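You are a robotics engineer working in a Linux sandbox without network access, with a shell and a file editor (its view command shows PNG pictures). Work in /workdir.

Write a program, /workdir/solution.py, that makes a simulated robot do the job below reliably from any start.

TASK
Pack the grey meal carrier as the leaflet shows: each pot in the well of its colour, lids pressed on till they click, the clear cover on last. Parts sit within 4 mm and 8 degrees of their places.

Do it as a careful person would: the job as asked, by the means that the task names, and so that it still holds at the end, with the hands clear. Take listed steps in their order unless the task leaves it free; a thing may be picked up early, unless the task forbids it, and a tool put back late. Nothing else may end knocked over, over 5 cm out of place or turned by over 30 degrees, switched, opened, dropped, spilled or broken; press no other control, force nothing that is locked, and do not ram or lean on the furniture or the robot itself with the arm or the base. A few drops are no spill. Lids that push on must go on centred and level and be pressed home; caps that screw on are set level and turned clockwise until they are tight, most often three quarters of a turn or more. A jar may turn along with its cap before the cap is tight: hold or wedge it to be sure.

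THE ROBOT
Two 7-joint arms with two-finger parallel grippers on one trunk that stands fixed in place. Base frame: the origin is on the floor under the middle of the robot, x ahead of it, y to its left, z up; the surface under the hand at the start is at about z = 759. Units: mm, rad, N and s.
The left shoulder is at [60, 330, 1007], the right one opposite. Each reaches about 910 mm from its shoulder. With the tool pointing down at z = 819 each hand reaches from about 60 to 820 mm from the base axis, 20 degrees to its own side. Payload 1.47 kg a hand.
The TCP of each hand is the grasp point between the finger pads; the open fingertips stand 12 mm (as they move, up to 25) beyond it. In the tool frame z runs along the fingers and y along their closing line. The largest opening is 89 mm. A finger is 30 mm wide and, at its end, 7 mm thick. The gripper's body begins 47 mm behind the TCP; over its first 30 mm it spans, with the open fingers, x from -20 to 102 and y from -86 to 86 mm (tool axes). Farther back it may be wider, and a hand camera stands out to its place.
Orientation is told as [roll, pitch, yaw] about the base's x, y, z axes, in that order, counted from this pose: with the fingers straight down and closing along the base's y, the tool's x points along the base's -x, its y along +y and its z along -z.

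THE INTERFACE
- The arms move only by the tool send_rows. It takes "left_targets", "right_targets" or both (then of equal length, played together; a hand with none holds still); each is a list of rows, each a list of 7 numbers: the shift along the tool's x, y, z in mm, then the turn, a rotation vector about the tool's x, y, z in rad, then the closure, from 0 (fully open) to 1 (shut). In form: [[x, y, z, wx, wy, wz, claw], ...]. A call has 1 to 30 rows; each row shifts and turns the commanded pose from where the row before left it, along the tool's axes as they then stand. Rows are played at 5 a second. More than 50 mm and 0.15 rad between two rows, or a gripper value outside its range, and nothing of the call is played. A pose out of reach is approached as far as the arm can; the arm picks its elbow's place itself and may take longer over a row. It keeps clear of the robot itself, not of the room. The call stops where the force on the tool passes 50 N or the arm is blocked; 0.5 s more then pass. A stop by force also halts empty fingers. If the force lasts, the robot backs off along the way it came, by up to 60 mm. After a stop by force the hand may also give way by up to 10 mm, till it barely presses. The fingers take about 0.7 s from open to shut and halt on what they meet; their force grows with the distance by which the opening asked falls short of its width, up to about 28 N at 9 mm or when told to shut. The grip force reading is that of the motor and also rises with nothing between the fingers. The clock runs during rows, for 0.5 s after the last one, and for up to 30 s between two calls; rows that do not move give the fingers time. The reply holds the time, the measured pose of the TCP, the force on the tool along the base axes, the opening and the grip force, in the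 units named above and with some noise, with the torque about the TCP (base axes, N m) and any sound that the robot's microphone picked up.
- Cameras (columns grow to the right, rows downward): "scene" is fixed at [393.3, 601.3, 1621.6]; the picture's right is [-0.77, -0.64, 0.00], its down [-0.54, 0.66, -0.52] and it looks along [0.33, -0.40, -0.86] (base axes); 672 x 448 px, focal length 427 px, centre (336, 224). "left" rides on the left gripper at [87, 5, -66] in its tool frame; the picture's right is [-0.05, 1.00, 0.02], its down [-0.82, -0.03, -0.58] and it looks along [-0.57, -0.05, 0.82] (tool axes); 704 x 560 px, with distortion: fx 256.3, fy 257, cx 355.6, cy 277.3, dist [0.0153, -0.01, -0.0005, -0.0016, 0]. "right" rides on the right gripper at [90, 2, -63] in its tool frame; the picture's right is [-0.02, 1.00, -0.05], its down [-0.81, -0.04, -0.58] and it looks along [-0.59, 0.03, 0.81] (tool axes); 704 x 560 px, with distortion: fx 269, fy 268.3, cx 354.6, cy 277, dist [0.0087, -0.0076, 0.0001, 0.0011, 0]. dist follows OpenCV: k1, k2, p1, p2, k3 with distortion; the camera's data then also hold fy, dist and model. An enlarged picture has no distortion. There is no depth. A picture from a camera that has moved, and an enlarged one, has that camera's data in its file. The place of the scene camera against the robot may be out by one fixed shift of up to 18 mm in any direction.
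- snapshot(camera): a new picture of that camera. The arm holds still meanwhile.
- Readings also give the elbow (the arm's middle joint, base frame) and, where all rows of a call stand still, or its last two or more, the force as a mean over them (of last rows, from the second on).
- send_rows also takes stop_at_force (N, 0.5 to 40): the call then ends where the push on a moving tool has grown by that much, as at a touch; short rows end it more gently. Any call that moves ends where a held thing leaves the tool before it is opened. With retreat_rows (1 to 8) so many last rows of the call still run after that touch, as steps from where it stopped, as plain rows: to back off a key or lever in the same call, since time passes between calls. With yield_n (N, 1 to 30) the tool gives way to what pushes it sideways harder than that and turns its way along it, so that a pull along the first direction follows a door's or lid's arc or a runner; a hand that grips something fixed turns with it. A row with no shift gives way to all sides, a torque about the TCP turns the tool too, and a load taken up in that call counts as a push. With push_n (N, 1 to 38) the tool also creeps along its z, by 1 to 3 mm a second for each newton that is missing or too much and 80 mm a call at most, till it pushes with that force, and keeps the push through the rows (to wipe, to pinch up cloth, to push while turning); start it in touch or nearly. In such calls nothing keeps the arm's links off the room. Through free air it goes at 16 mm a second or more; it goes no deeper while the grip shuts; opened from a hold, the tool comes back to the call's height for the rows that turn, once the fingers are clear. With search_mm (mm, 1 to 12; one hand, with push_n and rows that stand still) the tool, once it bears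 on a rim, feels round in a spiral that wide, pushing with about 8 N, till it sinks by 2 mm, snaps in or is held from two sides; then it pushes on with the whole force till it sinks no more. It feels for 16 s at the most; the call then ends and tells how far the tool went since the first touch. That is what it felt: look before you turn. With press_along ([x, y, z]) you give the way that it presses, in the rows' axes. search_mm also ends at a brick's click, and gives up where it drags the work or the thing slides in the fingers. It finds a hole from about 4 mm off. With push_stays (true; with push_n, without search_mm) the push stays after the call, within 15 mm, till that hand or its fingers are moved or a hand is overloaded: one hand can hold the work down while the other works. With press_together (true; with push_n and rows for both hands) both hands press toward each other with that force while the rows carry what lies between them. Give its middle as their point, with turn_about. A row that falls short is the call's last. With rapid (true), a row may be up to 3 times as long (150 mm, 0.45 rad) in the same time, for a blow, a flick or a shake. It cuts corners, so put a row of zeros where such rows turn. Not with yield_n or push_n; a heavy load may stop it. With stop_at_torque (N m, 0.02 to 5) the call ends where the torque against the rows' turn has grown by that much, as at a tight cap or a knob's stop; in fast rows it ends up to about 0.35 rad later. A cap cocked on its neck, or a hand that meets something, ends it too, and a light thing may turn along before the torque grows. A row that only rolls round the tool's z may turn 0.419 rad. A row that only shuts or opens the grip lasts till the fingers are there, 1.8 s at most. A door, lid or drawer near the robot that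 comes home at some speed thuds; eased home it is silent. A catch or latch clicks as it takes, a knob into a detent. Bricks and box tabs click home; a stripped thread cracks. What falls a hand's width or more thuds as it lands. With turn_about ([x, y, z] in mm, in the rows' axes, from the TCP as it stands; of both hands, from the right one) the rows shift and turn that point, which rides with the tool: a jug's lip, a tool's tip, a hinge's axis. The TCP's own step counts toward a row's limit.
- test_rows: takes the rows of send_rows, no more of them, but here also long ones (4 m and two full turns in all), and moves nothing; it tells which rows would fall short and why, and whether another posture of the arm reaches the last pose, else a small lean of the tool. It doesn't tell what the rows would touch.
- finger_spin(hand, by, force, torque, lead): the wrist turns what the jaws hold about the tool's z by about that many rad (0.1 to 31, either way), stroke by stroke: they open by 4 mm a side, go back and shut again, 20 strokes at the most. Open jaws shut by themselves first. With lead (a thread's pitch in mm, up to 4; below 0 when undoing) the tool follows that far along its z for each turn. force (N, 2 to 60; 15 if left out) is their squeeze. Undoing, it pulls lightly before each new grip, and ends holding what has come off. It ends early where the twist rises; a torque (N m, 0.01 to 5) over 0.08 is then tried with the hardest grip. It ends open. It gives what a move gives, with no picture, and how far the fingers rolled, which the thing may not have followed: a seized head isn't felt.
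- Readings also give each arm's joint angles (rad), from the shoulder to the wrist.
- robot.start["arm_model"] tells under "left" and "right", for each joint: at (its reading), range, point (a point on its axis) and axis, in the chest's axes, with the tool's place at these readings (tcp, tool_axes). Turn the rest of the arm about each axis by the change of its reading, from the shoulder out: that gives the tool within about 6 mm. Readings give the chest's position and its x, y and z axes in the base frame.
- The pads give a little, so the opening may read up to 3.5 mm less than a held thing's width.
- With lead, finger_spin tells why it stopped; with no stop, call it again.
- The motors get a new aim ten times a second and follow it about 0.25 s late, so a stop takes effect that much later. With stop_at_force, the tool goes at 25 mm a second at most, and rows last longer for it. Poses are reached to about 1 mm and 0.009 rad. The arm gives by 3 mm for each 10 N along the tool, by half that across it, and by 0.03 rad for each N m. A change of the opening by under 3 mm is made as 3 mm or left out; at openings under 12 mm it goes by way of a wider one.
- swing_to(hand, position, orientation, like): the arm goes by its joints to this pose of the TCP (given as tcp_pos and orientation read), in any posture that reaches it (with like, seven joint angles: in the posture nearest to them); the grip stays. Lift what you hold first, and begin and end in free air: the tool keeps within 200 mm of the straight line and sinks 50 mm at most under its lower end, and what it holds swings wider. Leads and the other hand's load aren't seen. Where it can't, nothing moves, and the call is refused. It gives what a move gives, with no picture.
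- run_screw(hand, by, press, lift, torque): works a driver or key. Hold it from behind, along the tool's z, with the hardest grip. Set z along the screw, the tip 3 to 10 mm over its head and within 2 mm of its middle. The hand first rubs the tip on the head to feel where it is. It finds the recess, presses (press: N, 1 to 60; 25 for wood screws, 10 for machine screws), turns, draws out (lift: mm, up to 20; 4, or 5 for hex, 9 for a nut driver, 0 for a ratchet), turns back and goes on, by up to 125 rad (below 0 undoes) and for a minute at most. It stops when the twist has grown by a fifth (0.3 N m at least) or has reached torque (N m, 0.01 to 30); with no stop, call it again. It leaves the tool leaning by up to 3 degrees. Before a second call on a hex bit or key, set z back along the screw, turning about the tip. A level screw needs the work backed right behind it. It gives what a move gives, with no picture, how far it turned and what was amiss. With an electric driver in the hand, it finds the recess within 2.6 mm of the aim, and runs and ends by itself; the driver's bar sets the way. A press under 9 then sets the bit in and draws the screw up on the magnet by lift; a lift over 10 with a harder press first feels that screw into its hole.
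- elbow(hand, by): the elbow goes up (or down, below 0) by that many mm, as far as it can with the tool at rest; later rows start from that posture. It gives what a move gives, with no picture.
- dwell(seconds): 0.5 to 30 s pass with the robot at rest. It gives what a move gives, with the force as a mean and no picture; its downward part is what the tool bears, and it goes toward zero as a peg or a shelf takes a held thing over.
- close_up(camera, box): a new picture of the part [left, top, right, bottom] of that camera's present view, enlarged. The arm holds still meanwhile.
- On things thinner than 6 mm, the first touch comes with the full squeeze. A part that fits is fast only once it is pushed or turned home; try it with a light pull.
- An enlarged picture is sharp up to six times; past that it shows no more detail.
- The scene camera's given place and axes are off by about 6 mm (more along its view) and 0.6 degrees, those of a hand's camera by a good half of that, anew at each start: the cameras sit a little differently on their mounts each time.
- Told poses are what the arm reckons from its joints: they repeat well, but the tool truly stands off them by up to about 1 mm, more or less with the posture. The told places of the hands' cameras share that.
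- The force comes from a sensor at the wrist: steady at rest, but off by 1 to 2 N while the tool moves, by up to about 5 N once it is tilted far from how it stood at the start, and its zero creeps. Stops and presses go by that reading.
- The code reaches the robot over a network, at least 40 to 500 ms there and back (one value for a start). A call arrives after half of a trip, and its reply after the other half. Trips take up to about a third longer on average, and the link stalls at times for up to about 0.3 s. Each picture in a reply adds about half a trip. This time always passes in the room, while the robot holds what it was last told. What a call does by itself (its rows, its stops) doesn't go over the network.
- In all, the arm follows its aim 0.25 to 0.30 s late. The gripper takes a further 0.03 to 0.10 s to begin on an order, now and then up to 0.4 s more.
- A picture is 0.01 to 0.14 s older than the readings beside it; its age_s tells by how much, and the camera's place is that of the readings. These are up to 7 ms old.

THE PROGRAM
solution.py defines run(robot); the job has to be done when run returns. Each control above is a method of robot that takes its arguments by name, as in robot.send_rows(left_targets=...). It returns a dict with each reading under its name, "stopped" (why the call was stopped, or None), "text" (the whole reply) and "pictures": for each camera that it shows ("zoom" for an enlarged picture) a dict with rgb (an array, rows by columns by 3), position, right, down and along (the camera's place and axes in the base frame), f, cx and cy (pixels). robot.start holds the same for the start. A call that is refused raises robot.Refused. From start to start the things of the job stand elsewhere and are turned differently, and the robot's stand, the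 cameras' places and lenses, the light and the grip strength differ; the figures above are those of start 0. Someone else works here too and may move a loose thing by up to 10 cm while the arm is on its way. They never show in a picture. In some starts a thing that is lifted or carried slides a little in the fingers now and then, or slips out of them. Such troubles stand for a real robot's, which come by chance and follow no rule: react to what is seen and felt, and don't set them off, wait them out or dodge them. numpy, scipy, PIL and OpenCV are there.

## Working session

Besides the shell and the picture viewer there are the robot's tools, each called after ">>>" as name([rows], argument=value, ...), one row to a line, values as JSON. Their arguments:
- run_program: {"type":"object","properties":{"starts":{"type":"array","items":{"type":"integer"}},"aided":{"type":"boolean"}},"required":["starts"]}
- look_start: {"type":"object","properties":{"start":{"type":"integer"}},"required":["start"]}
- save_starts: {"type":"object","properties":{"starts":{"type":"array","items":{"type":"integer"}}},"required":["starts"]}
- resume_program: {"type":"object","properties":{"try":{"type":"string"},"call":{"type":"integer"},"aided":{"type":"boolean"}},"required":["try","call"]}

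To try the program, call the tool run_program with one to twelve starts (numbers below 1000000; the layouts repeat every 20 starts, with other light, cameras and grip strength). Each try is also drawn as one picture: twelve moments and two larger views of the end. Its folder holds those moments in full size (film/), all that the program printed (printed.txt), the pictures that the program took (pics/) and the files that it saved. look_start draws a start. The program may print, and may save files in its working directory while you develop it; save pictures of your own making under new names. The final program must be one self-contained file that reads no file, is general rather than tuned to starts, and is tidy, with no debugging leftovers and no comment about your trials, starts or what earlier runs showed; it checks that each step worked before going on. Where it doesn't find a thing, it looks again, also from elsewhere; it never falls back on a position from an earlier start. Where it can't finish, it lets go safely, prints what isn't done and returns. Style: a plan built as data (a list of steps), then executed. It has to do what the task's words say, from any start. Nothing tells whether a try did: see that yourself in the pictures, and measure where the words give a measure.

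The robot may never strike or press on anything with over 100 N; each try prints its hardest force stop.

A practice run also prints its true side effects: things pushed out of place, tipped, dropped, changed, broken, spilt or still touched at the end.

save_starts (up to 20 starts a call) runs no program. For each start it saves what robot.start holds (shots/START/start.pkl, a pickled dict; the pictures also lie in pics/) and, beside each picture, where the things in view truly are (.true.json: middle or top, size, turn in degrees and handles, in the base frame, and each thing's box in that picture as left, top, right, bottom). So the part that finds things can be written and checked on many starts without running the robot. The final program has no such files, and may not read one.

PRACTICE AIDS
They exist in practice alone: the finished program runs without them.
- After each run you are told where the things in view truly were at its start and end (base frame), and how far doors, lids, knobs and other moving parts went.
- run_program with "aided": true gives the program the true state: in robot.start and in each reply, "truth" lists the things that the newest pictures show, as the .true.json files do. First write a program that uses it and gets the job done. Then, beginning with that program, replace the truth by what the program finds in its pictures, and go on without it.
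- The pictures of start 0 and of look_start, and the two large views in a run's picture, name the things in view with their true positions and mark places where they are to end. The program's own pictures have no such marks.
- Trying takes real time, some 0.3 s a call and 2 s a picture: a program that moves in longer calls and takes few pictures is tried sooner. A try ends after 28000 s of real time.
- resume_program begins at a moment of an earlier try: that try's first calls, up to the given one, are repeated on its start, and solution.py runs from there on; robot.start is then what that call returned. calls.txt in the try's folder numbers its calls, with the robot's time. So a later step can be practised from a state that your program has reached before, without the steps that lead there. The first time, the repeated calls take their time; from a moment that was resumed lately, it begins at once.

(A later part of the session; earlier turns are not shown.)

```bash
cd /workdir && ls && cat build.sh && wc -l src/* && cat src/a_base.py src/b_shapes.py
```

```text
__pycache__
build.sh
dev0.py
dev1.py
dv.py
ed.py
g.sh
mont.py
pics
runs
shots
solution.py
src
src_v14
src_v16
src_v18
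start0
t1.py
t10.py
t11.py
t12.py
t13.py
t14.py
t15.py
t16.py
t17.py
t18.py
t19.py
t2.py
t20.py
t21.py
t22.py
t23.py
t24.py
t25.py
t26.py
t3.py
t4.py
t5.py
t6.py
t7.py
t8.py
t9.py
tmp
v.py
#!/bin/bash
cd /workdir
if [ "$1" = final ]; then cat src/[a-h]_*.py | grep -v '#DEV$' > solution.py; else cat src/[a-h]_*.py src/z_dev.py | sed "s/DROPRATE/${DROP:-0}/" > solution.py; fi
python -m py_compile solution.py && wc -l solution.py
  142 src/a_base.py
  294 src/b_shapes.py
  383 src/c_vision.py
  129 src/d_hand.py
  144 src/e_grips.py
  156 src/f_route.py
  585 src/g_packer.py
   47 src/gather.py
   77 src/z_dev.py
 1957 total
import math
from contextlib import suppress
from dataclasses import dataclass, replace
from functools import cache
from itertools import product

import cv2
import numpy as np
from scipy.ndimage import maximum_filter1d, uniform_filter
from scipy.optimize import linear_sum_assignment
from scipy.spatial.transform import Rotation

HANDS = ("left", "right")
UP = np.array([0.0, 0.0, 1.0])
TOOL_AT_ZERO = np.diag([-1.0, 1.0, -1.0])
WIDEST = 88.7


class Trouble(Exception):
    """A step did not work out."""


# ---------------------------------------------------------------- frames

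def frame(rotation=None, position=(0, 0, 0)):
    result = np.eye(4)
    if rotation is not None:
        result[:3, :3] = rotation
    result[:3, 3] = position
    return result


def turned(rotvec):
    return cv2.Rodrigues(np.asarray(rotvec, float))[0]


def rotvec_of(rotation):
    return Rotation.from_matrix(rotation).as_rotvec()


def upright(position, yaw=0.0):
    return frame(turned([0, 0, yaw]), position)


def nudge(six):
    return frame(turned(six[3:6]), six[:3])


def shifted(pose, by):
    return frame(pose[:3, :3], pose[:3, 3] + by)


def inverse(pose):
    return np.linalg.inv(pose)


def apply(pose, points):
    return np.asarray(points) @ pose[:3, :3].T + pose[:3, 3]


def yaw_of(pose):
    return math.atan2(pose[1, 0], pose[0, 0])


def wrap(angle, period=2 * math.pi):
    return (angle + period / 2) % period - period / 2


def tool_pose(position, heading, tilt):
    """Jaws closing level; the camera's side faces `heading` and the fingers lean that way by `tilt`."""
    ch, sh, ct, st = math.cos(heading), math.sin(heading), math.cos(tilt), math.sin(tilt)
    return frame([[ct * ch, sh, st * ch], [ct * sh, -ch, st * sh], [st, 0.0, -ct]], position)


def heading_of(tool):
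    return math.atan2(tool[0, 1], -tool[1, 1])


def tilt_of(tool):
    return math.atan2(tool[2, 0], -tool[2, 2])


def fingertip(width):
    """How far the fingertips stand beyond the TCP: they swing on 55 mm links."""
    return math.sqrt(55.0 ** 2 - (width / 2 - 8.9) ** 2) - 30.0


# ---------------------------------------------------------------- the arms

class Arm:
    """Kinematics of one arm, from the model that the robot tells."""

    def __init__(self, model, chest):
        self.zero = np.array(model["at"])
        self.limits = np.array(model["range"]) + [0.06, -0.06]
        self.points = apply(chest, model["point"])
        self.axes = np.array(model["axis"]) @ chest[:3, :3].T
        self.axes /= np.linalg.norm(self.axes, axis=1, keepdims=True)
        axes = Rotation.from_matrix(np.array(model["tool_axes"]).T).as_matrix()
        self.tool = chest @ frame(axes, model["tcp"])
        self.shoulder, elbow, wrist = self.points[[0, 3, 4]]
        self.span = np.linalg.norm(elbow - self.shoulder) + np.linalg.norm(wrist - elbow)
        offset = apply(inverse(self.tool), wrist)
        self.wrist_back, self.wrist_aside = -offset[2], math.hypot(*offset[:2])

    def forward(self, joints):
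        carried, points, axes = np.eye(4), [], []
        for point, axis, change in zip(self.points, self.axes, np.asarray(joints) - self.zero):
            points.append(apply(carried, point))
            axes.append(carried[:3, :3] @ axis)
            rotation = turned(axis * change)
            carried = carried @ frame(rotation, point - rotation @ point)
        return carried @ self.tool, np.array(points), np.array(axes)

    def bearing(self, position):
        return math.atan2(position[1] - self.shoulder[1], position[0] - self.shoulder[0])

    def wrist(self, tool):
        """Where the wrist stands when it is nearest to the shoulder."""
        behind = tool[:3, 3] - self.wrist_back * tool[:3, 2]
        across = self.shoulder - behind
        across = across - tool[:3, 2] * (across @ tool[:3, 2])
        return behind + self.wrist_aside * across / max(np.linalg.norm(across), 1e-6)

    def spare_reach(self, tool):
        return self.span - np.linalg.norm(self.wrist(tool) - self.shoulder)

    def posture(self, tool):
        """Elbow-up joint angles for a pose of the tool, or None."""
        bearing = self.bearing(tool[:3, 3])
        spin = wrap(heading_of(tool) - bearing)
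        joints = np.array([bearing * self.axes[0, 2], 0.3, 0.0, 1.5, 0.0, 1.2 - tilt_of(tool),
                           -spin * (self.axes[6] @ self.tool[:3, 2])])
        for step in range(120):
            pose, points, axes = self.forward(joints)
            error = np.r_[tool[:3, 3] - pose[:3, 3], 300 * rotvec_of(tool[:3, :3] @ pose[:3, :3].T)]
            if np.linalg.norm(error) < 0.5:
                return joints
            slopes = np.vstack([np.cross(axes, pose[:3, 3] - points).T, 300 * axes.T])
            change = slopes.T @ np.linalg.solve(slopes @ slopes.T + 100 * np.eye(6), error)
            joints = np.clip(joints + change * min(1.0, 0.25 / np.abs(change).max()), *self.limits.T)
        return None


# ---------------------------------------------------------------- shapes
# A body's frame lies at the middle of its foot. Sizes are those of the largest set; one scale fits them all.

@dataclass(frozen=True)
class Edges:
    """Points on edges, the edges' directions, the way off the shape, and whether the shape is dark there."""
    points: np.ndarray
    along: np.ndarray
    outward: np.ndarray
    dark: np.ndarray

    def __add__(self, other):
        return Edges(*(np.concatenate(pair) for pair in zip(self.arrays(), other.arrays())))

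    def __getitem__(self, chosen):
        return Edges(*(array[chosen] for array in self.arrays()))

    def arrays(self):
        return self.points, self.along, self.outward, self.dark


def line(start, end, outward, step=2.5, trim=2.0, dark=False):
    start, end = np.array(start, float), np.array(end, float)
    length = np.linalg.norm(end - start)
    along = (end - start) / length
    marks = np.linspace(trim, length - trim, max(2, int(length / step)))
    return Edges(start + marks[:, None] * along, np.tile(along, (len(marks), 1)),
                 np.tile(outward, (len(marks), 1)), np.full(len(marks), dark))


def circle(radius, height, centre=(0, 0), count=64, dark=False):
    angles = np.arange(count) * 2 * math.pi / count
    outward = np.c_[np.cos(angles), np.sin(angles), np.zeros(count)]
    return Edges(radius * outward + [*centre, height], np.cross(UP, outward), outward, np.full(count, dark))


def rectangle(size, height, centre=(0, 0), step=2.5, trim=2.0, dark=False):
    middle, (x, y) = np.array([*centre, height]), np.diag([size[0] / 2, size[1] / 2, 0])[:2]
    sides = [line(middle + out - side, middle + out + side, out / np.linalg.norm(out), step, trim, dark)
             for out, side in ((x, y), (-x, y), (y, x), (-y, x))]
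    return sum(sides[1:], sides[0])


def box_distance(points, middle, half):
    excess = np.abs(points - middle) - half
    return np.linalg.norm(np.maximum(excess, 0), axis=-1) + np.minimum(excess.max(axis=-1), 0)


@dataclass(frozen=True)
class Box:
    size: tuple
    rounding: float = 0.0
    is_round = False

    def ways(self, scale, rough):
        """The ways to take it from above, as (cost, the hand's heading against the shape, width).

        Only a rough carry may take it by two opposite corners."""
        x, y = np.array(self.size[:2]) * scale
        ways = [(0.0, 0.0, y), (0.0, math.pi / 2, x)]
        ways += [(45.0, sign * math.atan2(x, y), math.hypot(x, y)) for sign in (1, -1) if rough]
        return [way for way in ways if way[2] < WIDEST - 15]

    def outline(self, scale):
        return rectangle(np.array(self.size) * scale - self.rounding, self.size[2] * scale)

    @cache
    def shell(self, scale):
        """Points round the foot, the waist and the top."""
        size = np.array(self.size) * scale
        return np.vstack([rectangle(size, share * size[2], step=12.0, trim=0.0).points for share in (0, 0.5, 1)])

    def handle(self, scale):
        """The part by which it is seen and taken, and where that part's foot is."""
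        return self, np.zeros(3)

    def distance(self, points, scale):
        half = np.array(self.size) * scale / 2
        return box_distance(points, half * UP, half)

    def edges(self, eye, scale):
        """The silhouette as seen from `eye`."""
        half = np.array(self.size) * scale / 2
        middle, core, unit, found = half * UP, half - self.rounding, np.eye(3), []
        for a, b, c in ((0, 1, 2), (1, 2, 0), (2, 0, 1)):
            for sign_b, sign_c in ((1, 1), (1, -1), (-1, 1), (-1, -1)):
                faces = sign_b * unit[b], sign_c * unit[c]
                centre = middle + core * (faces[0] + faces[1])
                outward = np.cross(unit[a], eye - centre)
                outward *= math.copysign(1 / np.linalg.norm(outward), outward @ (faces[0] + faces[1]))
                if min(outward @ faces[0], outward @ faces[1]) > 0:
                    centre = centre + self.rounding * outward
                    reach = core[a] * unit[a]
                    found.append(line(centre - reach, centre + reach, outward, step=core[a] / 9, trim=1.0))
        return sum(found[1:], found[0])


@dataclass(frozen=True)
class Round:
    size: tuple
    foot: float
    wall: float = 0.0
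    is_round = True

    def ways(self, scale, rough):
        return [(0.0, 0.0, self.size[0] * scale)]

    def outline(self, scale):
        return circle(self.size[0] * scale / 2, self.size[2] * scale)

    @cache
    def shell(self, scale):
        return scale * np.vstack([circle((self.foot + share * (self.size[0] - self.foot)) / 2, share * self.size[2],
                                         count=16).points for share in (0, 0.5, 1)])

    def handle(self, scale):
        return self, np.zeros(3)

    def distance(self, points, scale):
        radius, foot, height = self.size[0] * scale / 2, self.foot * scale / 2, self.size[2] * scale
        wall = foot + (radius - foot) * np.clip(points[..., 2] / height, 0, 1)
        flat = np.stack([np.hypot(points[..., 0], points[..., 1]) - wall,
                         np.abs(points[..., 2] - height / 2) - height / 2], axis=-1)
        return np.linalg.norm(np.maximum(flat, 0), axis=-1) + np.minimum(flat.max(axis=-1), 0)

    def edges(self, eye, scale):
        """The silhouette as seen from `eye`, and the near part of the rim: of an open pot, its inner edge."""
        radius, foot, height = self.size[0] * scale / 2, self.foot * scale / 2, self.size[2] * scale
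        slope, low, rim = (radius - foot) / height, circle(foot, 0), circle(radius, height)
        facing = np.sum((low.outward - slope * UP) * (eye - low.points), axis=1) / np.linalg.norm(eye)
        if eye[2] > height:
            near = replace(circle(radius - self.wall * scale, height), outward=-rim.outward) if self.wall else rim
            found = rim[facing < 0.03] + near[facing >= 0.03]
        else:
            found = rim[facing > 0.15]
        found = found + low[facing > 0.15 if eye[2] > 0 else facing < 0.03]
        cosine = (foot + slope * eye[2]) / max(math.hypot(*eye[:2]), 1e-6)
        if cosine < 0.9 and height > radius:
            for sign in (1, -1):
                angle = math.atan2(eye[1], eye[0]) + sign * math.acos(cosine)
                outward = np.array([math.cos(angle), math.sin(angle), 0])
                found = found + line(foot * outward, radius * outward + height * UP, outward, trim=4.0)
        return found


WELLS = ((-98.0, 40.0), (-18.0, 40.0), (-98.0, -40.0), (-18.0, -40.0))
WELL_RADIUS, RING_RADIUS = 26.5, 33.0
POCKETS = {"cold pack": ((46.0, 0.0), (25.0, 128.0)),
           "juice": ((103.0, 36.0), (39.0, 49.0)),
           "oatcakes": ((103.0, -36.0), (31.0, 55.0))}
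DECK = (278.0, 168.0)
FLOOR = 12.0


class Carrier(Box):
    def markings(self, scale):
        height = self.size[2] * scale
        found = [circle(radius * scale, height, np.array(well) * scale, 40, dark=radius == WELL_RADIUS)
                 for well in WELLS for radius in (WELL_RADIUS, RING_RADIUS)]
        found += [rectangle(np.array(size) * scale, height, np.array(centre) * scale, 3.0, dark=True)
                  for centre, size in POCKETS.values()]
        return sum(found[1:], found[0])

    def outline(self, scale):
        return self.markings(scale) + rectangle(np.array(DECK) * scale, self.size[2] * scale, step=6.0)

    def edges(self, eye, scale):
        return self.markings(scale)


class Cover(Box):
    """A clear box with a handle on top; only the handle shows well."""
    HANDLE = Box((80.0, 16.0, 20.0), 4.0)

    def roof(self, scale):
        return (self.size[2] - self.HANDLE.size[2]) * scale * UP

    def on_roof(self, edges, scale):
        return replace(edges, points=edges.points + self.roof(scale))

    def ways(self, scale, rough):
        return [(0.0, 0.0, self.HANDLE.size[1] * scale), (60.0, math.pi / 2, self.HANDLE.size[0] * scale)]

    def outline(self, scale):
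        return self.on_roof(self.HANDLE.outline(scale), scale)

    def handle(self, scale):
        return self.HANDLE, self.roof(scale)

    def edges(self, eye, scale):
        return self.on_roof(self.HANDLE.edges(eye - self.roof(scale), scale), scale)

    def distance(self, points, scale):
        body = Box((*self.size[:2], self.roof(1.0)[2]))
        return np.minimum(body.distance(points, scale), self.HANDLE.distance(points - self.roof(scale), scale))


class Fingers:
    """The outline of the fully open fingers in the tool frame."""

    @staticmethod
    def edges(eye, scale):
        found = []
        for sign in (1, -1):
            pad, back = sign * WIDEST / 2, sign * 51.4
            found += [line((-14.0, pad, 7), (-14.0, pad, -22), (-1, -sign, 0), 1.5, dark=True),
                      line((-12, pad, 10.25), (11, pad, 10.25), (0, -sign, 1), 1.5, dark=True),
                      line((16, sign * 46, 9.5), (16, sign * 50.5, 9.5), (1, 0, 1), 0.4, 0.8, dark=True),
                      line((16, back, 10), (16, back, -4), (0, sign, 0), 1.0, dark=True)]
        return sum(found[1:], found[0])


def hand_boxes(width):
    """The hand as boxes (low corner, high corner) in the tool frame, the parts that its camera sees first."""
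    tip, gap, boxes = fingertip(width), width / 2, []
    for sign in (1, -1):
        for x, near, far, back, front in ((16, gap, gap + 7, tip - 19, tip), (16, gap, gap + 13, tip - 42, tip - 18),
                                          (18, gap, gap + 19, tip - 52, tip - 40),
                                          (18, min(gap, 10 + gap / 2), gap + 28, tip - 62, tip - 49),
                                          (18, min(gap, 10 + gap / 2), max(gap + 38, 50), -80, tip - 56)):
            low, high = sorted((sign * near, sign * far))
            boxes.append(((-x, low, back), (x, high, front)))
    boxes += [((-20, -58, -80), (20, 58, -46)),
              ((-32, -55, -115), (32, 55, -80)), ((-40, -40, -200), (40, 40, -115)),
              ((70, -20, -88), (106, 20, -52)), ((35, -8, -135), (85, 8, -80)),
              ((-54, -18, -122), (-28, 18, -83))]
    return np.array(boxes, float)


SEEN_BOXES = 11
CORNERS = np.array([[x, y, z] for x in (0, 1) for y in (0, 1) for z in (0, 1)])


@dataclass(frozen=True)
class Kind:
    """`hue` and its `spread` are in degrees; the jaws are asked to close by `squeeze` mm past the width."""
    name: str
    shape: object
    hue: float = None
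    spread: float = 180.0
    squeeze: float = 6.0


POT = Round((53.2, 53.2, 56.0), 45.4, 1.5)
CARRIER = Kind("carrier", Carrier((290.0, 180.0, 38.0)))
POTS = (Kind("blue pot", POT, 222, 16, 9), Kind("yellow pot", POT, 49, 11, 9),
        Kind("red pot", POT, 0, 18, 9), Kind("green pot", POT, 122, 32, 9))
COLD_PACK = Kind("cold pack", Box((22.0, 125.0, 62.0), 3.5), 191, 15)
JUICE = Kind("juice", Box((36.0, 46.0, 66.0), 3.5), 38, 11)
OATCAKES = Kind("oatcakes", Box((28.0, 52.0, 52.0), 3.5), 270, 25)
PACKETS = (COLD_PACK, JUICE, OATCAKES)
LID = Kind("lid", Round((60.0, 60.0, 10.0), 60.0), squeeze=12)
COVER = Kind("cover", Cover((290.0, 180.0, 76.0)), 135, 25, 12)


@dataclass(eq=False)
class Thing:
    kind: Kind
    pose: np.ndarray
    scale: float
    packed: bool = False
    home: np.ndarray = None

    @property
    def size(self):
        return np.array(self.kind.shape.size) * self.scale

    @property
    def position(self):
        return self.pose[:3, 3]

    @property
    def middle(self):
        return apply(self.pose, self.size * UP / 2)

    @property
    def shell(self):
        return apply(self.pose, self.kind.shape.shell(self.scale))

    @property
    def top(self):
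        return self.shell[:, 2].max()

    @property
    def is_upright(self):
        return self.pose[2, 2] > math.cos(0.09)

    def at(self, pose):
        return replace(self, pose=pose)

    def distance(self, points):
        return self.kind.shape.distance(apply(inverse(self.pose), points), self.scale)
```

```bash
cd /workdir && cat src/c_vision.py
```

```text
# ---------------------------------------------------------------- pictures

class Picture:
    """One picture of a hand's camera. `mount` is the camera's pose in the tool frame."""

    def __init__(self, data, told_mount, mount, opening):
        self.rgb = np.asarray(data["rgb"], np.float32)
        self.tool = self.told_pose(data) @ inverse(told_mount)
        self.mount, self.opening = mount, opening
        self.focal = np.array([data["f"], data.get("fy", data["f"])])
        self.centre = np.array([data["cx"], data["cy"]]) - 0.5
        self.lens = data.get("dist", [0.0] * 5)
        self.free = self.beside_hand()
        white = self.cast()
        balanced = cv2.GaussianBlur(self.rgb, (0, 0), 0.7) * (white.mean() / white).astype(np.float32)
        self.hue, self.saturation, self.value = cv2.split(cv2.cvtColor(balanced, cv2.COLOR_RGB2HSV))
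        self.colours = {}

    @staticmethod
    def told_pose(data):
        axes = np.column_stack([data["right"], data["down"], data["along"]])
        return frame(Rotation.from_matrix(axes).as_matrix(), data["position"])

    def cast(self):
        """The colour that grey has in this picture: most of what a hand looks down on is steel or grey plastic."""
        colours = self.rgb[::4, ::4][self.free[::4, ::4] > 4] + 1
        shares = colours / colours.mean(axis=1, keepdims=True)
        grey = np.ones(3)
        for width in (0.2, 0.12, 0.08):
            weights = np.exp(-0.5 * np.sum((shares - grey) ** 2, axis=1) / width ** 2) * colours.mean(axis=1)
            grey = weights @ shares / weights.sum()
        return grey

    @property
    def camera(self):
        return self.tool @ self.mount

    def pixels(self, seen):
        """Pixels of points that are given in the camera's frame."""
        x, y = (seen[..., axis] / np.maximum(seen[..., 2], 1.0) for axis in (0, 1))
        k1, k2, p1, p2, k3 = self.lens
        square = np.minimum(x * x + y * y, 4.0)
        radial = 1 + square * (k1 + square * (k2 + square * k3))
        near_x, near_y = np.clip(x, -2, 2), np.clip(y, -2, 2)
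        bent = np.stack([x * radial + 2 * p1 * near_x * near_y + p2 * (square + 2 * near_x ** 2),
                         y * radial + 2 * p2 * near_x * near_y + p1 * (square + 2 * near_y ** 2)], axis=-1)
        return np.clip(bent * self.focal + self.centre, -9000, 9000)

    def project(self, points):
        return self.pixels(apply(inverse(self.camera), points))

    @staticmethod
    def sample(image, pixels):
        grid = pixels.astype(np.float32).reshape(len(pixels), -1, 2)
        values = cv2.remap(image, grid, None, cv2.INTER_LINEAR, borderMode=cv2.BORDER_CONSTANT)
        return values.reshape(pixels.shape[:-1] + image.shape[2:])

    def beside_hand(self):
        """For each pixel, how many pixels it lies from the hand and from the picture's border."""
        free = np.zeros(self.rgb.shape[:2], np.uint8)
        free[1:-1, 1:-1] = 1
        for low, high in hand_boxes(self.opening)[:SEEN_BOXES]:
            corners = self.pixels(apply(inverse(self.mount), low + CORNERS * (high - low)))
            cv2.fillConvexPoly(free, cv2.convexHull(np.round(corners).astype(np.int32)), 0)
        return cv2.distanceTransform(free, cv2.DIST_L2, 3)

    def colour(self, kind):
        """How well each pixel matches the kind's colour, from 0 to 1."""
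        if kind not in self.colours:
            if kind.hue is None:
                bright = np.percentile(self.value[::4, ::4], 97)
                match = np.clip((0.3 - self.saturation) / 0.12, 0, 1) * np.clip(4 * self.value / bright - 2.2, 0, 1)
            else:
                off = np.abs(wrap(self.hue - kind.hue, 360)) / kind.spread
                match = np.clip(1.7 - off, 0, 1) * np.clip((self.saturation - 0.12) / 0.18, 0, 1)
            self.colours[kind] = (match * (self.value > 15)).astype(np.float32)
        return self.colours[kind]

    def hidden(self, points, things):
        """Which of the points lie behind one of the things or right beside it."""
        rays = self.camera[:3, 3] - points
        lengths = np.linalg.norm(rays, axis=1, keepdims=True)
        marks = np.minimum(np.arange(3.0, 200.0, 5.0), lengths) / lengths
        probes = points[:, None] + rays[:, None] * marks[..., None]
        behind = np.zeros(len(points), bool)
        for thing in things:
            if thing.distance(probes[::6, ::4]).min() < 40:
                gaps = thing.distance(probes)
                behind |= (gaps.min(axis=1) < 1.5) | (gaps[:, 0] < 4.0) & thing.packed
        return behind


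# ---------------------------------------------------------------- fitting shapes to edges

@dataclass
class Sight:
    """A shape in a picture. `place` gives its pose in the camera's frame and its scale for a fit's parameters."""
    picture: Picture
    kind: Kind
    place: object
    others: tuple = ()

    def match(self, values, reach):
        """Look for the picture's edges up to `reach` pixels to either side of the shape's."""
        picture, (pose, scale) = self.picture, self.place(values)
        edges = self.kind.shape.edges(inverse(pose)[:3, 3], scale)
        pixels, ahead, outside = (picture.pixels(apply(pose, edges.points + step))
                                  for step in (0, 0.3 * edges.along, 0.3 * edges.outward))
        normals = (ahead - pixels)[:, ::-1] * [1, -1]
        lengths = np.linalg.norm(normals, axis=1) + 1e-9
        normals /= lengths[:, None]
        unforeshortened = 0.3 * picture.focal[0] / np.maximum(apply(pose, edges.points)[:, 2], 1.0)
        normals *= np.sign(np.sum(normals * (outside - pixels), axis=1, keepdims=True))
        usable = np.ones(len(pixels), bool)
        if self.kind is not FINGERS:
            usable = picture.sample(picture.free, pixels) > 3 + reach / 2
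            usable &= ~picture.hidden(apply(picture.camera @ pose, edges.points), self.others)
        self.points, self.normals, self.scale = edges.points[usable], normals[usable], scale
        self.targets, self.weights = pixels[usable], np.zeros(usable.sum())
        self.shares = np.minimum(lengths / unforeshortened, 1)[usable] ** 2
        if not usable.any():
            return
        offsets = np.arange(-reach - 1.5, reach + 1.6, 0.5)
        probes = self.targets[:, None] + offsets[:, None] * self.normals[:, None]
        sideways = self.normals[:, None, ::-1] * [1, -1]
        profile = sum(picture.sample(picture.rgb, probes + side * sideways) for side in (-1, 0, 1)) / 3
        steps = profile[:, 4:] - profile[:, :-4]
        strength = np.linalg.norm(steps, axis=2)
        probes, offsets = probes[:, 2:-2], offsets[2:-2]
        appeal = np.sqrt(strength) * np.exp(-0.35 * (offsets / reach) ** 2)
        coloured = 1.0
        if self.kind.hue is not None:
            inside, beyond = (picture.sample(picture.colour(self.kind), probes + by * self.normals[:, None])
                              for by in (-1.5, 2.5))
            coloured = np.clip(0.15 + inside - 0.6 * beyond, 0.05, 1)
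        appeal *= np.where(edges.dark[usable, None], steps.sum(axis=2) > 0, coloured)
        peaks = (strength[:, 1:-1] >= strength[:, :-2]) & (strength[:, 1:-1] > strength[:, 2:])
        appeal = appeal[:, 1:-1] * peaks
        best, rows = appeal.argmax(axis=1) + 1, np.arange(len(appeal))
        before, peak, after = (strength[rows, best + step] for step in (-1, 0, 1))
        fine = np.clip(0.5 * (before - after) / np.minimum(before - 2 * peak + after, -1e-6), -0.5, 0.5)
        self.targets = self.targets + (offsets[best] + 0.5 * fine)[:, None] * self.normals
        self.weights = np.clip((peak - 5) / 20, 0, 1) * (appeal.max(axis=1) > 0)

    def misses(self, values):
        pose, scale = self.place(values)
        pixels = self.picture.pixels(apply(pose, self.points * (scale / self.scale)))
        return np.sum((pixels - self.targets) * self.normals, axis=1)


FINGERS = Kind("fingers", Fingers())


@dataclass
class Fit:
    values: np.ndarray
    doubt: np.ndarray
    agreeing: float
    seen: float


def fit(sights, spreads, reaches):
    """Parameters, each with a prior spread about zero, that lay the shapes' edges on the pictures' edges."""
    spreads = np.asarray(spreads, float)
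    units = np.zeros(len(spreads))

    def misses(at):
        return np.concatenate([sight.misses(at * spreads) for sight in sights])

    for reach in reaches:
        for sight in sights:
            sight.match(units * spreads, reach)
        weights, shares = (np.concatenate(parts) for parts in zip(*((sight.weights, sight.shares) for sight in sights)))
        now = misses(units)
        slopes = np.column_stack([(misses(units + 1e-3 * step) - now) / 1e-3 for step in np.eye(len(units))])
        change = np.zeros(len(units))
        for width in np.geomspace(reach, max(0.6, reach / 5), 6):
            weighted = slopes.T * (0.5 * weights * shares / (1 + ((now + slopes @ change) / width) ** 2) ** 2)
            normal = weighted @ slopes + np.eye(len(units))
            change = -np.linalg.solve(normal, weighted @ now + units)
        units = units + change
    agreeing = np.minimum(2 * weights, 1) * (np.abs(misses(units)) < 1.2)
    return Fit(units * spreads, np.sqrt(np.diag(np.linalg.inv(normal))) * spreads,
               agreeing @ shares / max(shares.sum(), 1), shares.sum())


def refine(thing, pictures, spreads, reaches, others=(), pivot=None):
    """The thing where the pictures show it; it may shift and turn in the pivot's frame, by default its top."""
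    pivot = thing.pose @ frame(None, thing.size * UP) if pivot is None else pivot
    local = inverse(pivot) @ thing.pose

    def sight(picture):
        view = inverse(picture.camera) @ pivot
        return Sight(picture, thing.kind, lambda values: (view @ nudge(values) @ local, thing.scale), others)

    result = fit([sight(picture) for picture in pictures], np.maximum(spreads, 1e-5), reaches)
    return thing.at(pivot @ nudge(result.values) @ local), result


def track(thing, picture, spreads, jumps, others=(), pivot=None):
    """The thing close to where it was, or else one of the jumps away if the picture agrees clearly better there."""
    best, result = refine(thing, [picture], spreads, (3, 2, 2), others, pivot)
    if result.agreeing < 0.85:
        tries = [refine(thing.at(shifted(thing.pose, jump)), [picture], spreads, (7, 5, 3, 2, 2), others, pivot)
                 for jump in jumps]
        moved, better = max(tries, key=lambda pair: pair[1].agreeing)
        if better.agreeing > result.agreeing + 0.1:
            return moved, better
    return best, result


def calibrate(pictures, carrier, spreads):
    """The true mount of the camera that took the pictures, and the carrier's pose and scale, fitted together."""
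    told = pictures[0].mount

    def placed(values):
        return carrier.pose @ nudge([*values[6:9], 0, 0, values[9]]), carrier.scale * (1 + values[10])

    def sights(index, picture):
        def carrier_seen(values):
            pose, scale = placed(values)
            tool = picture.tool @ nudge(values[11 + 6 * index:17 + 6 * index])
            return inverse(tool @ told @ nudge(values[:6])) @ pose, scale

        return [Sight(picture, CARRIER, carrier_seen),
                Sight(picture, FINGERS, lambda values: (inverse(told @ nudge(values[:6])), 1.0))]

    result = fit([sight for pair in enumerate(pictures) for sight in sights(*pair)],
                 [3.0] * 3 + [0.006] * 3 + list(spreads) + ([0.4] * 3 + [0.001] * 3) * len(pictures),
                 (14, 10, 7, 5, 3, 2, 2))
    return told @ nudge(result.values[:6]), Thing(CARRIER, *placed(result.values)), result


# ---------------------------------------------------------------- searching the worktop

class TopView:
    """Pictures laid over each other as seen from above at one height."""
    CELL = 2.0

    def __init__(self, pictures, height, area, others=(), kind=None):
        (left, right), (low, high) = area
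        self.origin = np.array([left, low, height])
        x, y = np.meshgrid(np.arange(left, right, self.CELL / 2), np.arange(low, high, self.CELL / 2))
        points = np.stack([x, y, np.full_like(x, height)], axis=-1)
        total = 0
        for picture in pictures:
            pixels = picture.project(points)
            image = cv2.GaussianBlur(picture.sample(picture.rgb, pixels), (0, 0), 0.8)
            dx, dy = cv2.Sobel(image, cv2.CV_32F, 1, 0) / 8, cv2.Sobel(image, cv2.CV_32F, 0, 1) / 8
            energy = (dx * dx + dy * dy).sum(axis=2) + 3.0 ** 2
            layers = [(dx * dx - dy * dy).sum(axis=2) / energy, (2 * dx * dy).sum(axis=2) / energy,
                      np.zeros_like(energy), np.ones_like(energy)]
            if kind is not None:
                layers[2] = cv2.dilate(picture.sample(picture.colour(kind), pixels), np.ones((3, 3), np.uint8))
            free = (picture.free > 4).astype(np.float32)
            for other in others:
                cv2.fillConvexPoly(free, self.shadow(picture, other, height), 0)
            total = total + np.stack(layers, axis=-1) * picture.sample(free, pixels)[..., None]
        total = cv2.GaussianBlur(total, (0, 0), 1.0)[::2, ::2]
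        self.directions, self.colour, self.seen = total[..., :2].copy(), total[..., 2].copy(), total[..., 3].copy()

    @staticmethod
    def shadow(picture, thing, height):
        """The outline, in the picture, of what stands of the thing at about this height and above."""
        top = apply(thing.pose, thing.kind.shape.outline(thing.scale).points)
        if top[:, 2].max() < height - 4:
            return np.zeros((1, 2), np.int32)
        low = np.c_[top[:, :2], np.minimum(top[:, 2], max(height, thing.position[2]))]
        return cv2.convexHull(np.round(picture.project(np.vstack([top, low]))).astype(np.int32))

    def scores(self, outline, yaw, coloured):
        """For each cell, how well the outline fits there at this yaw."""
        rotation = turned([0, 0, yaw])
        cells = (outline.points @ rotation.T)[:, :2] / self.CELL
        x, y = (outline.outward @ rotation.T)[:, :2].T
        half = int(np.abs(cells).max()) + 2

        def stamp(values, shrink=1.0):
            kernel = np.zeros((2 * half + 1, 2 * half + 1), np.float32)
            np.add.at(kernel, tuple(np.round(cells * shrink + half).astype(int).T[::-1]), values / len(x))
            return kernel

        def spread(layer, kernel):
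            return cv2.filter2D(layer, -1, kernel, borderType=cv2.BORDER_CONSTANT)

        seen = spread(self.seen, stamp(np.ones(len(x)))) + 0.25
        score = (spread(self.directions[..., 0], stamp(x * x - y * y))
                 + spread(self.directions[..., 1], stamp(2 * x * y))) / seen
        if coloured:
            inside = sum(stamp(np.ones(len(x)), shrink) for shrink in coloured) / len(coloured)
            score = score * spread(self.colour, inside) / (spread(self.seen, inside) + 0.1)
        return score

    def best(self, outline, yaws, count, coloured=()):
        """The best separate places of the outline as (score, position of its middle, yaw)."""
        maps = np.array([self.scores(outline, yaw, coloured) for yaw in yaws])
        top, which, found = maps.max(axis=0), maps.argmax(axis=0), []
        for _ in range(count):
            row, column = np.unravel_index(top.argmax(), top.shape)
            found.append((top[row, column], self.origin + self.CELL * np.array([column, row, 0]),
                          yaws[which[row, column]]))
            cv2.circle(top, (int(column), int(row)), int(25 / self.CELL), -1.0, -1)
        return found


def candidates(kind, scale, floor, pictures, area, others=(), count=1):
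    """The likeliest places of a thing of this kind that stands on the floor, as (score, thing)."""
    shape = kind.shape
    outline = shape.outline(scale)
    view = TopView(pictures, floor + shape.size[2] * scale, area, others, None if kind is CARRIER else kind)
    step = min(6.0 / np.abs(outline.points[:, :2]).max(), 0.17)
    yaws = [0.0] if shape.is_round else np.arange(0, (2 if kind is CARRIER else 1) * math.pi, step)
    coloured = () if kind is CARRIER else (0.95,) if kind in POTS else (0.3, 0.7)
    return [(score, Thing(kind, upright([*middle[:2], floor], yaw), scale))
            for score, middle, yaw in view.best(outline, yaws, count, coloured)]


# ---------------------------------------------------------------- things that have fallen over

def attitudes(shape):
    """Turns in which the shape can lie or lean with one of its axes level."""
    rolls = np.radians(np.arange(-90, 270 if shape.is_round else 90, 22.5))
    bases = [np.eye(3)] if shape.is_round else [np.roll(np.eye(3), shift, axis=0) for shift in range(3)]
    return [turned(yaw * UP) @ turned([0, roll, 0]) @ base
            for yaw, roll, base in product(np.radians(range(0, 180, 15)), rolls, bases)
            if not (shape.is_round and yaw and abs(math.sin(roll)) < 0.1)]


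def fallen_candidates(thing, floor, pictures, area, others, count=10, cell=4.0):
    """The likeliest poses of a thing that may lie in any way: it has to fit where all pictures show its colour."""
    marks = [np.arange(low, high, cell) for low, high in (*area, (floor, floor + 140))]
    grid = np.stack(np.meshgrid(*marks, indexing="ij"), axis=-1)
    shown = [picture.sample(np.where(picture.free > 1, picture.colour(thing.kind), np.float32(0.4)),
                            picture.project(grid)) for picture in pictures]
    filled = np.prod(0.1 + 0.9 * np.array(shown), axis=0) ** (1 / len(pictures))
    for other in others:
        if not (thing.kind is COVER or other.kind is COVER):
            filled[other.distance(grid) < (-1 if other.kind is CARRIER else 3)] *= 0.4
    part, foot = thing.kind.shape.handle(thing.scale)
    size = np.array(part.size) * thing.scale
    bulk = uniform_filter(filled, max(int(size.min() / cell), 3), mode="constant")
    middles = grid.reshape(-1, 3)[np.argsort(-bulk.ravel())[:1500:2]]
    probes, padded, found = part.shell(thing.scale) - size * UP / 2, np.pad(filled, 1), []

    def fullness(points):
        cells = np.round((middles[:, None] + points - grid[0, 0, 0]) / cell).astype(int) + 1
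        return padded[tuple(np.clip(cells, 0, np.array(padded.shape) - 1).T)].mean(axis=0)

    for rotation in attitudes(part):
        if thing.kind is COVER and rotation[2, 2] < 0.8:
            continue
        scores = fullness(0.9 * probes @ rotation.T) - 0.4 * fullness(1.3 * probes @ rotation.T)
        middle = middles[scores >= scores.max() - 0.01].mean(axis=0)
        found.append((scores.max(), thing.at(frame(rotation, middle - rotation @ (foot + size * UP / 2)))))
    return sorted(found, key=lambda pair: -pair[0])[:count]


def title_up(thing, pictures, others):
    """Of the poses in which a packet has this outline, the one with its white title in the upper half."""
    y, z = np.meshgrid(np.linspace(-0.32, 0.32, 30), np.linspace(0.56, 0.9, 16))
    middle = frame(None, thing.size * UP / 2)

    def boldness(pose):
        total = 0.3
        for picture in pictures:
            eye = apply(inverse(pose @ middle), picture.camera[:3, 3])
            band = apply(pose, np.stack([np.full_like(y, math.copysign(0.5, eye[0])), y, z], axis=-1) * thing.size)
            pixels = picture.project(band)
            shown = (picture.sample(picture.free, pixels).ravel() > 2) & ~picture.hidden(band.reshape(-1, 3), others)
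            facing = (abs(eye[0]) - thing.size[0] / 2) / np.linalg.norm(eye)
            if facing > 0.15 and shown.mean() > 0.4:
                whiteness = picture.sample(picture.rgb, pixels).min(axis=-1)
                total += facing * np.abs(whiteness - uniform_filter(whiteness, 9)).ravel()[shown].mean()
        return total

    quarters = range(4) if thing.size[1] == thing.size[2] else (0, 2)
    poses = np.array([thing.pose @ middle @ frame(turned([quarter * math.pi / 2, 0, 0])) @ inverse(middle)
                      for quarter in quarters])
    bold = np.log([boldness(pose) for pose in poses])
    log('title', *zip(poses[:, 2, 2].round().tolist(), np.exp(bold).round().tolist()))  #DEV
    return poses[np.argmax(bold - np.roll(bold, len(bold) // 2) + 0.35 * poses[:, 2, 2])]
```

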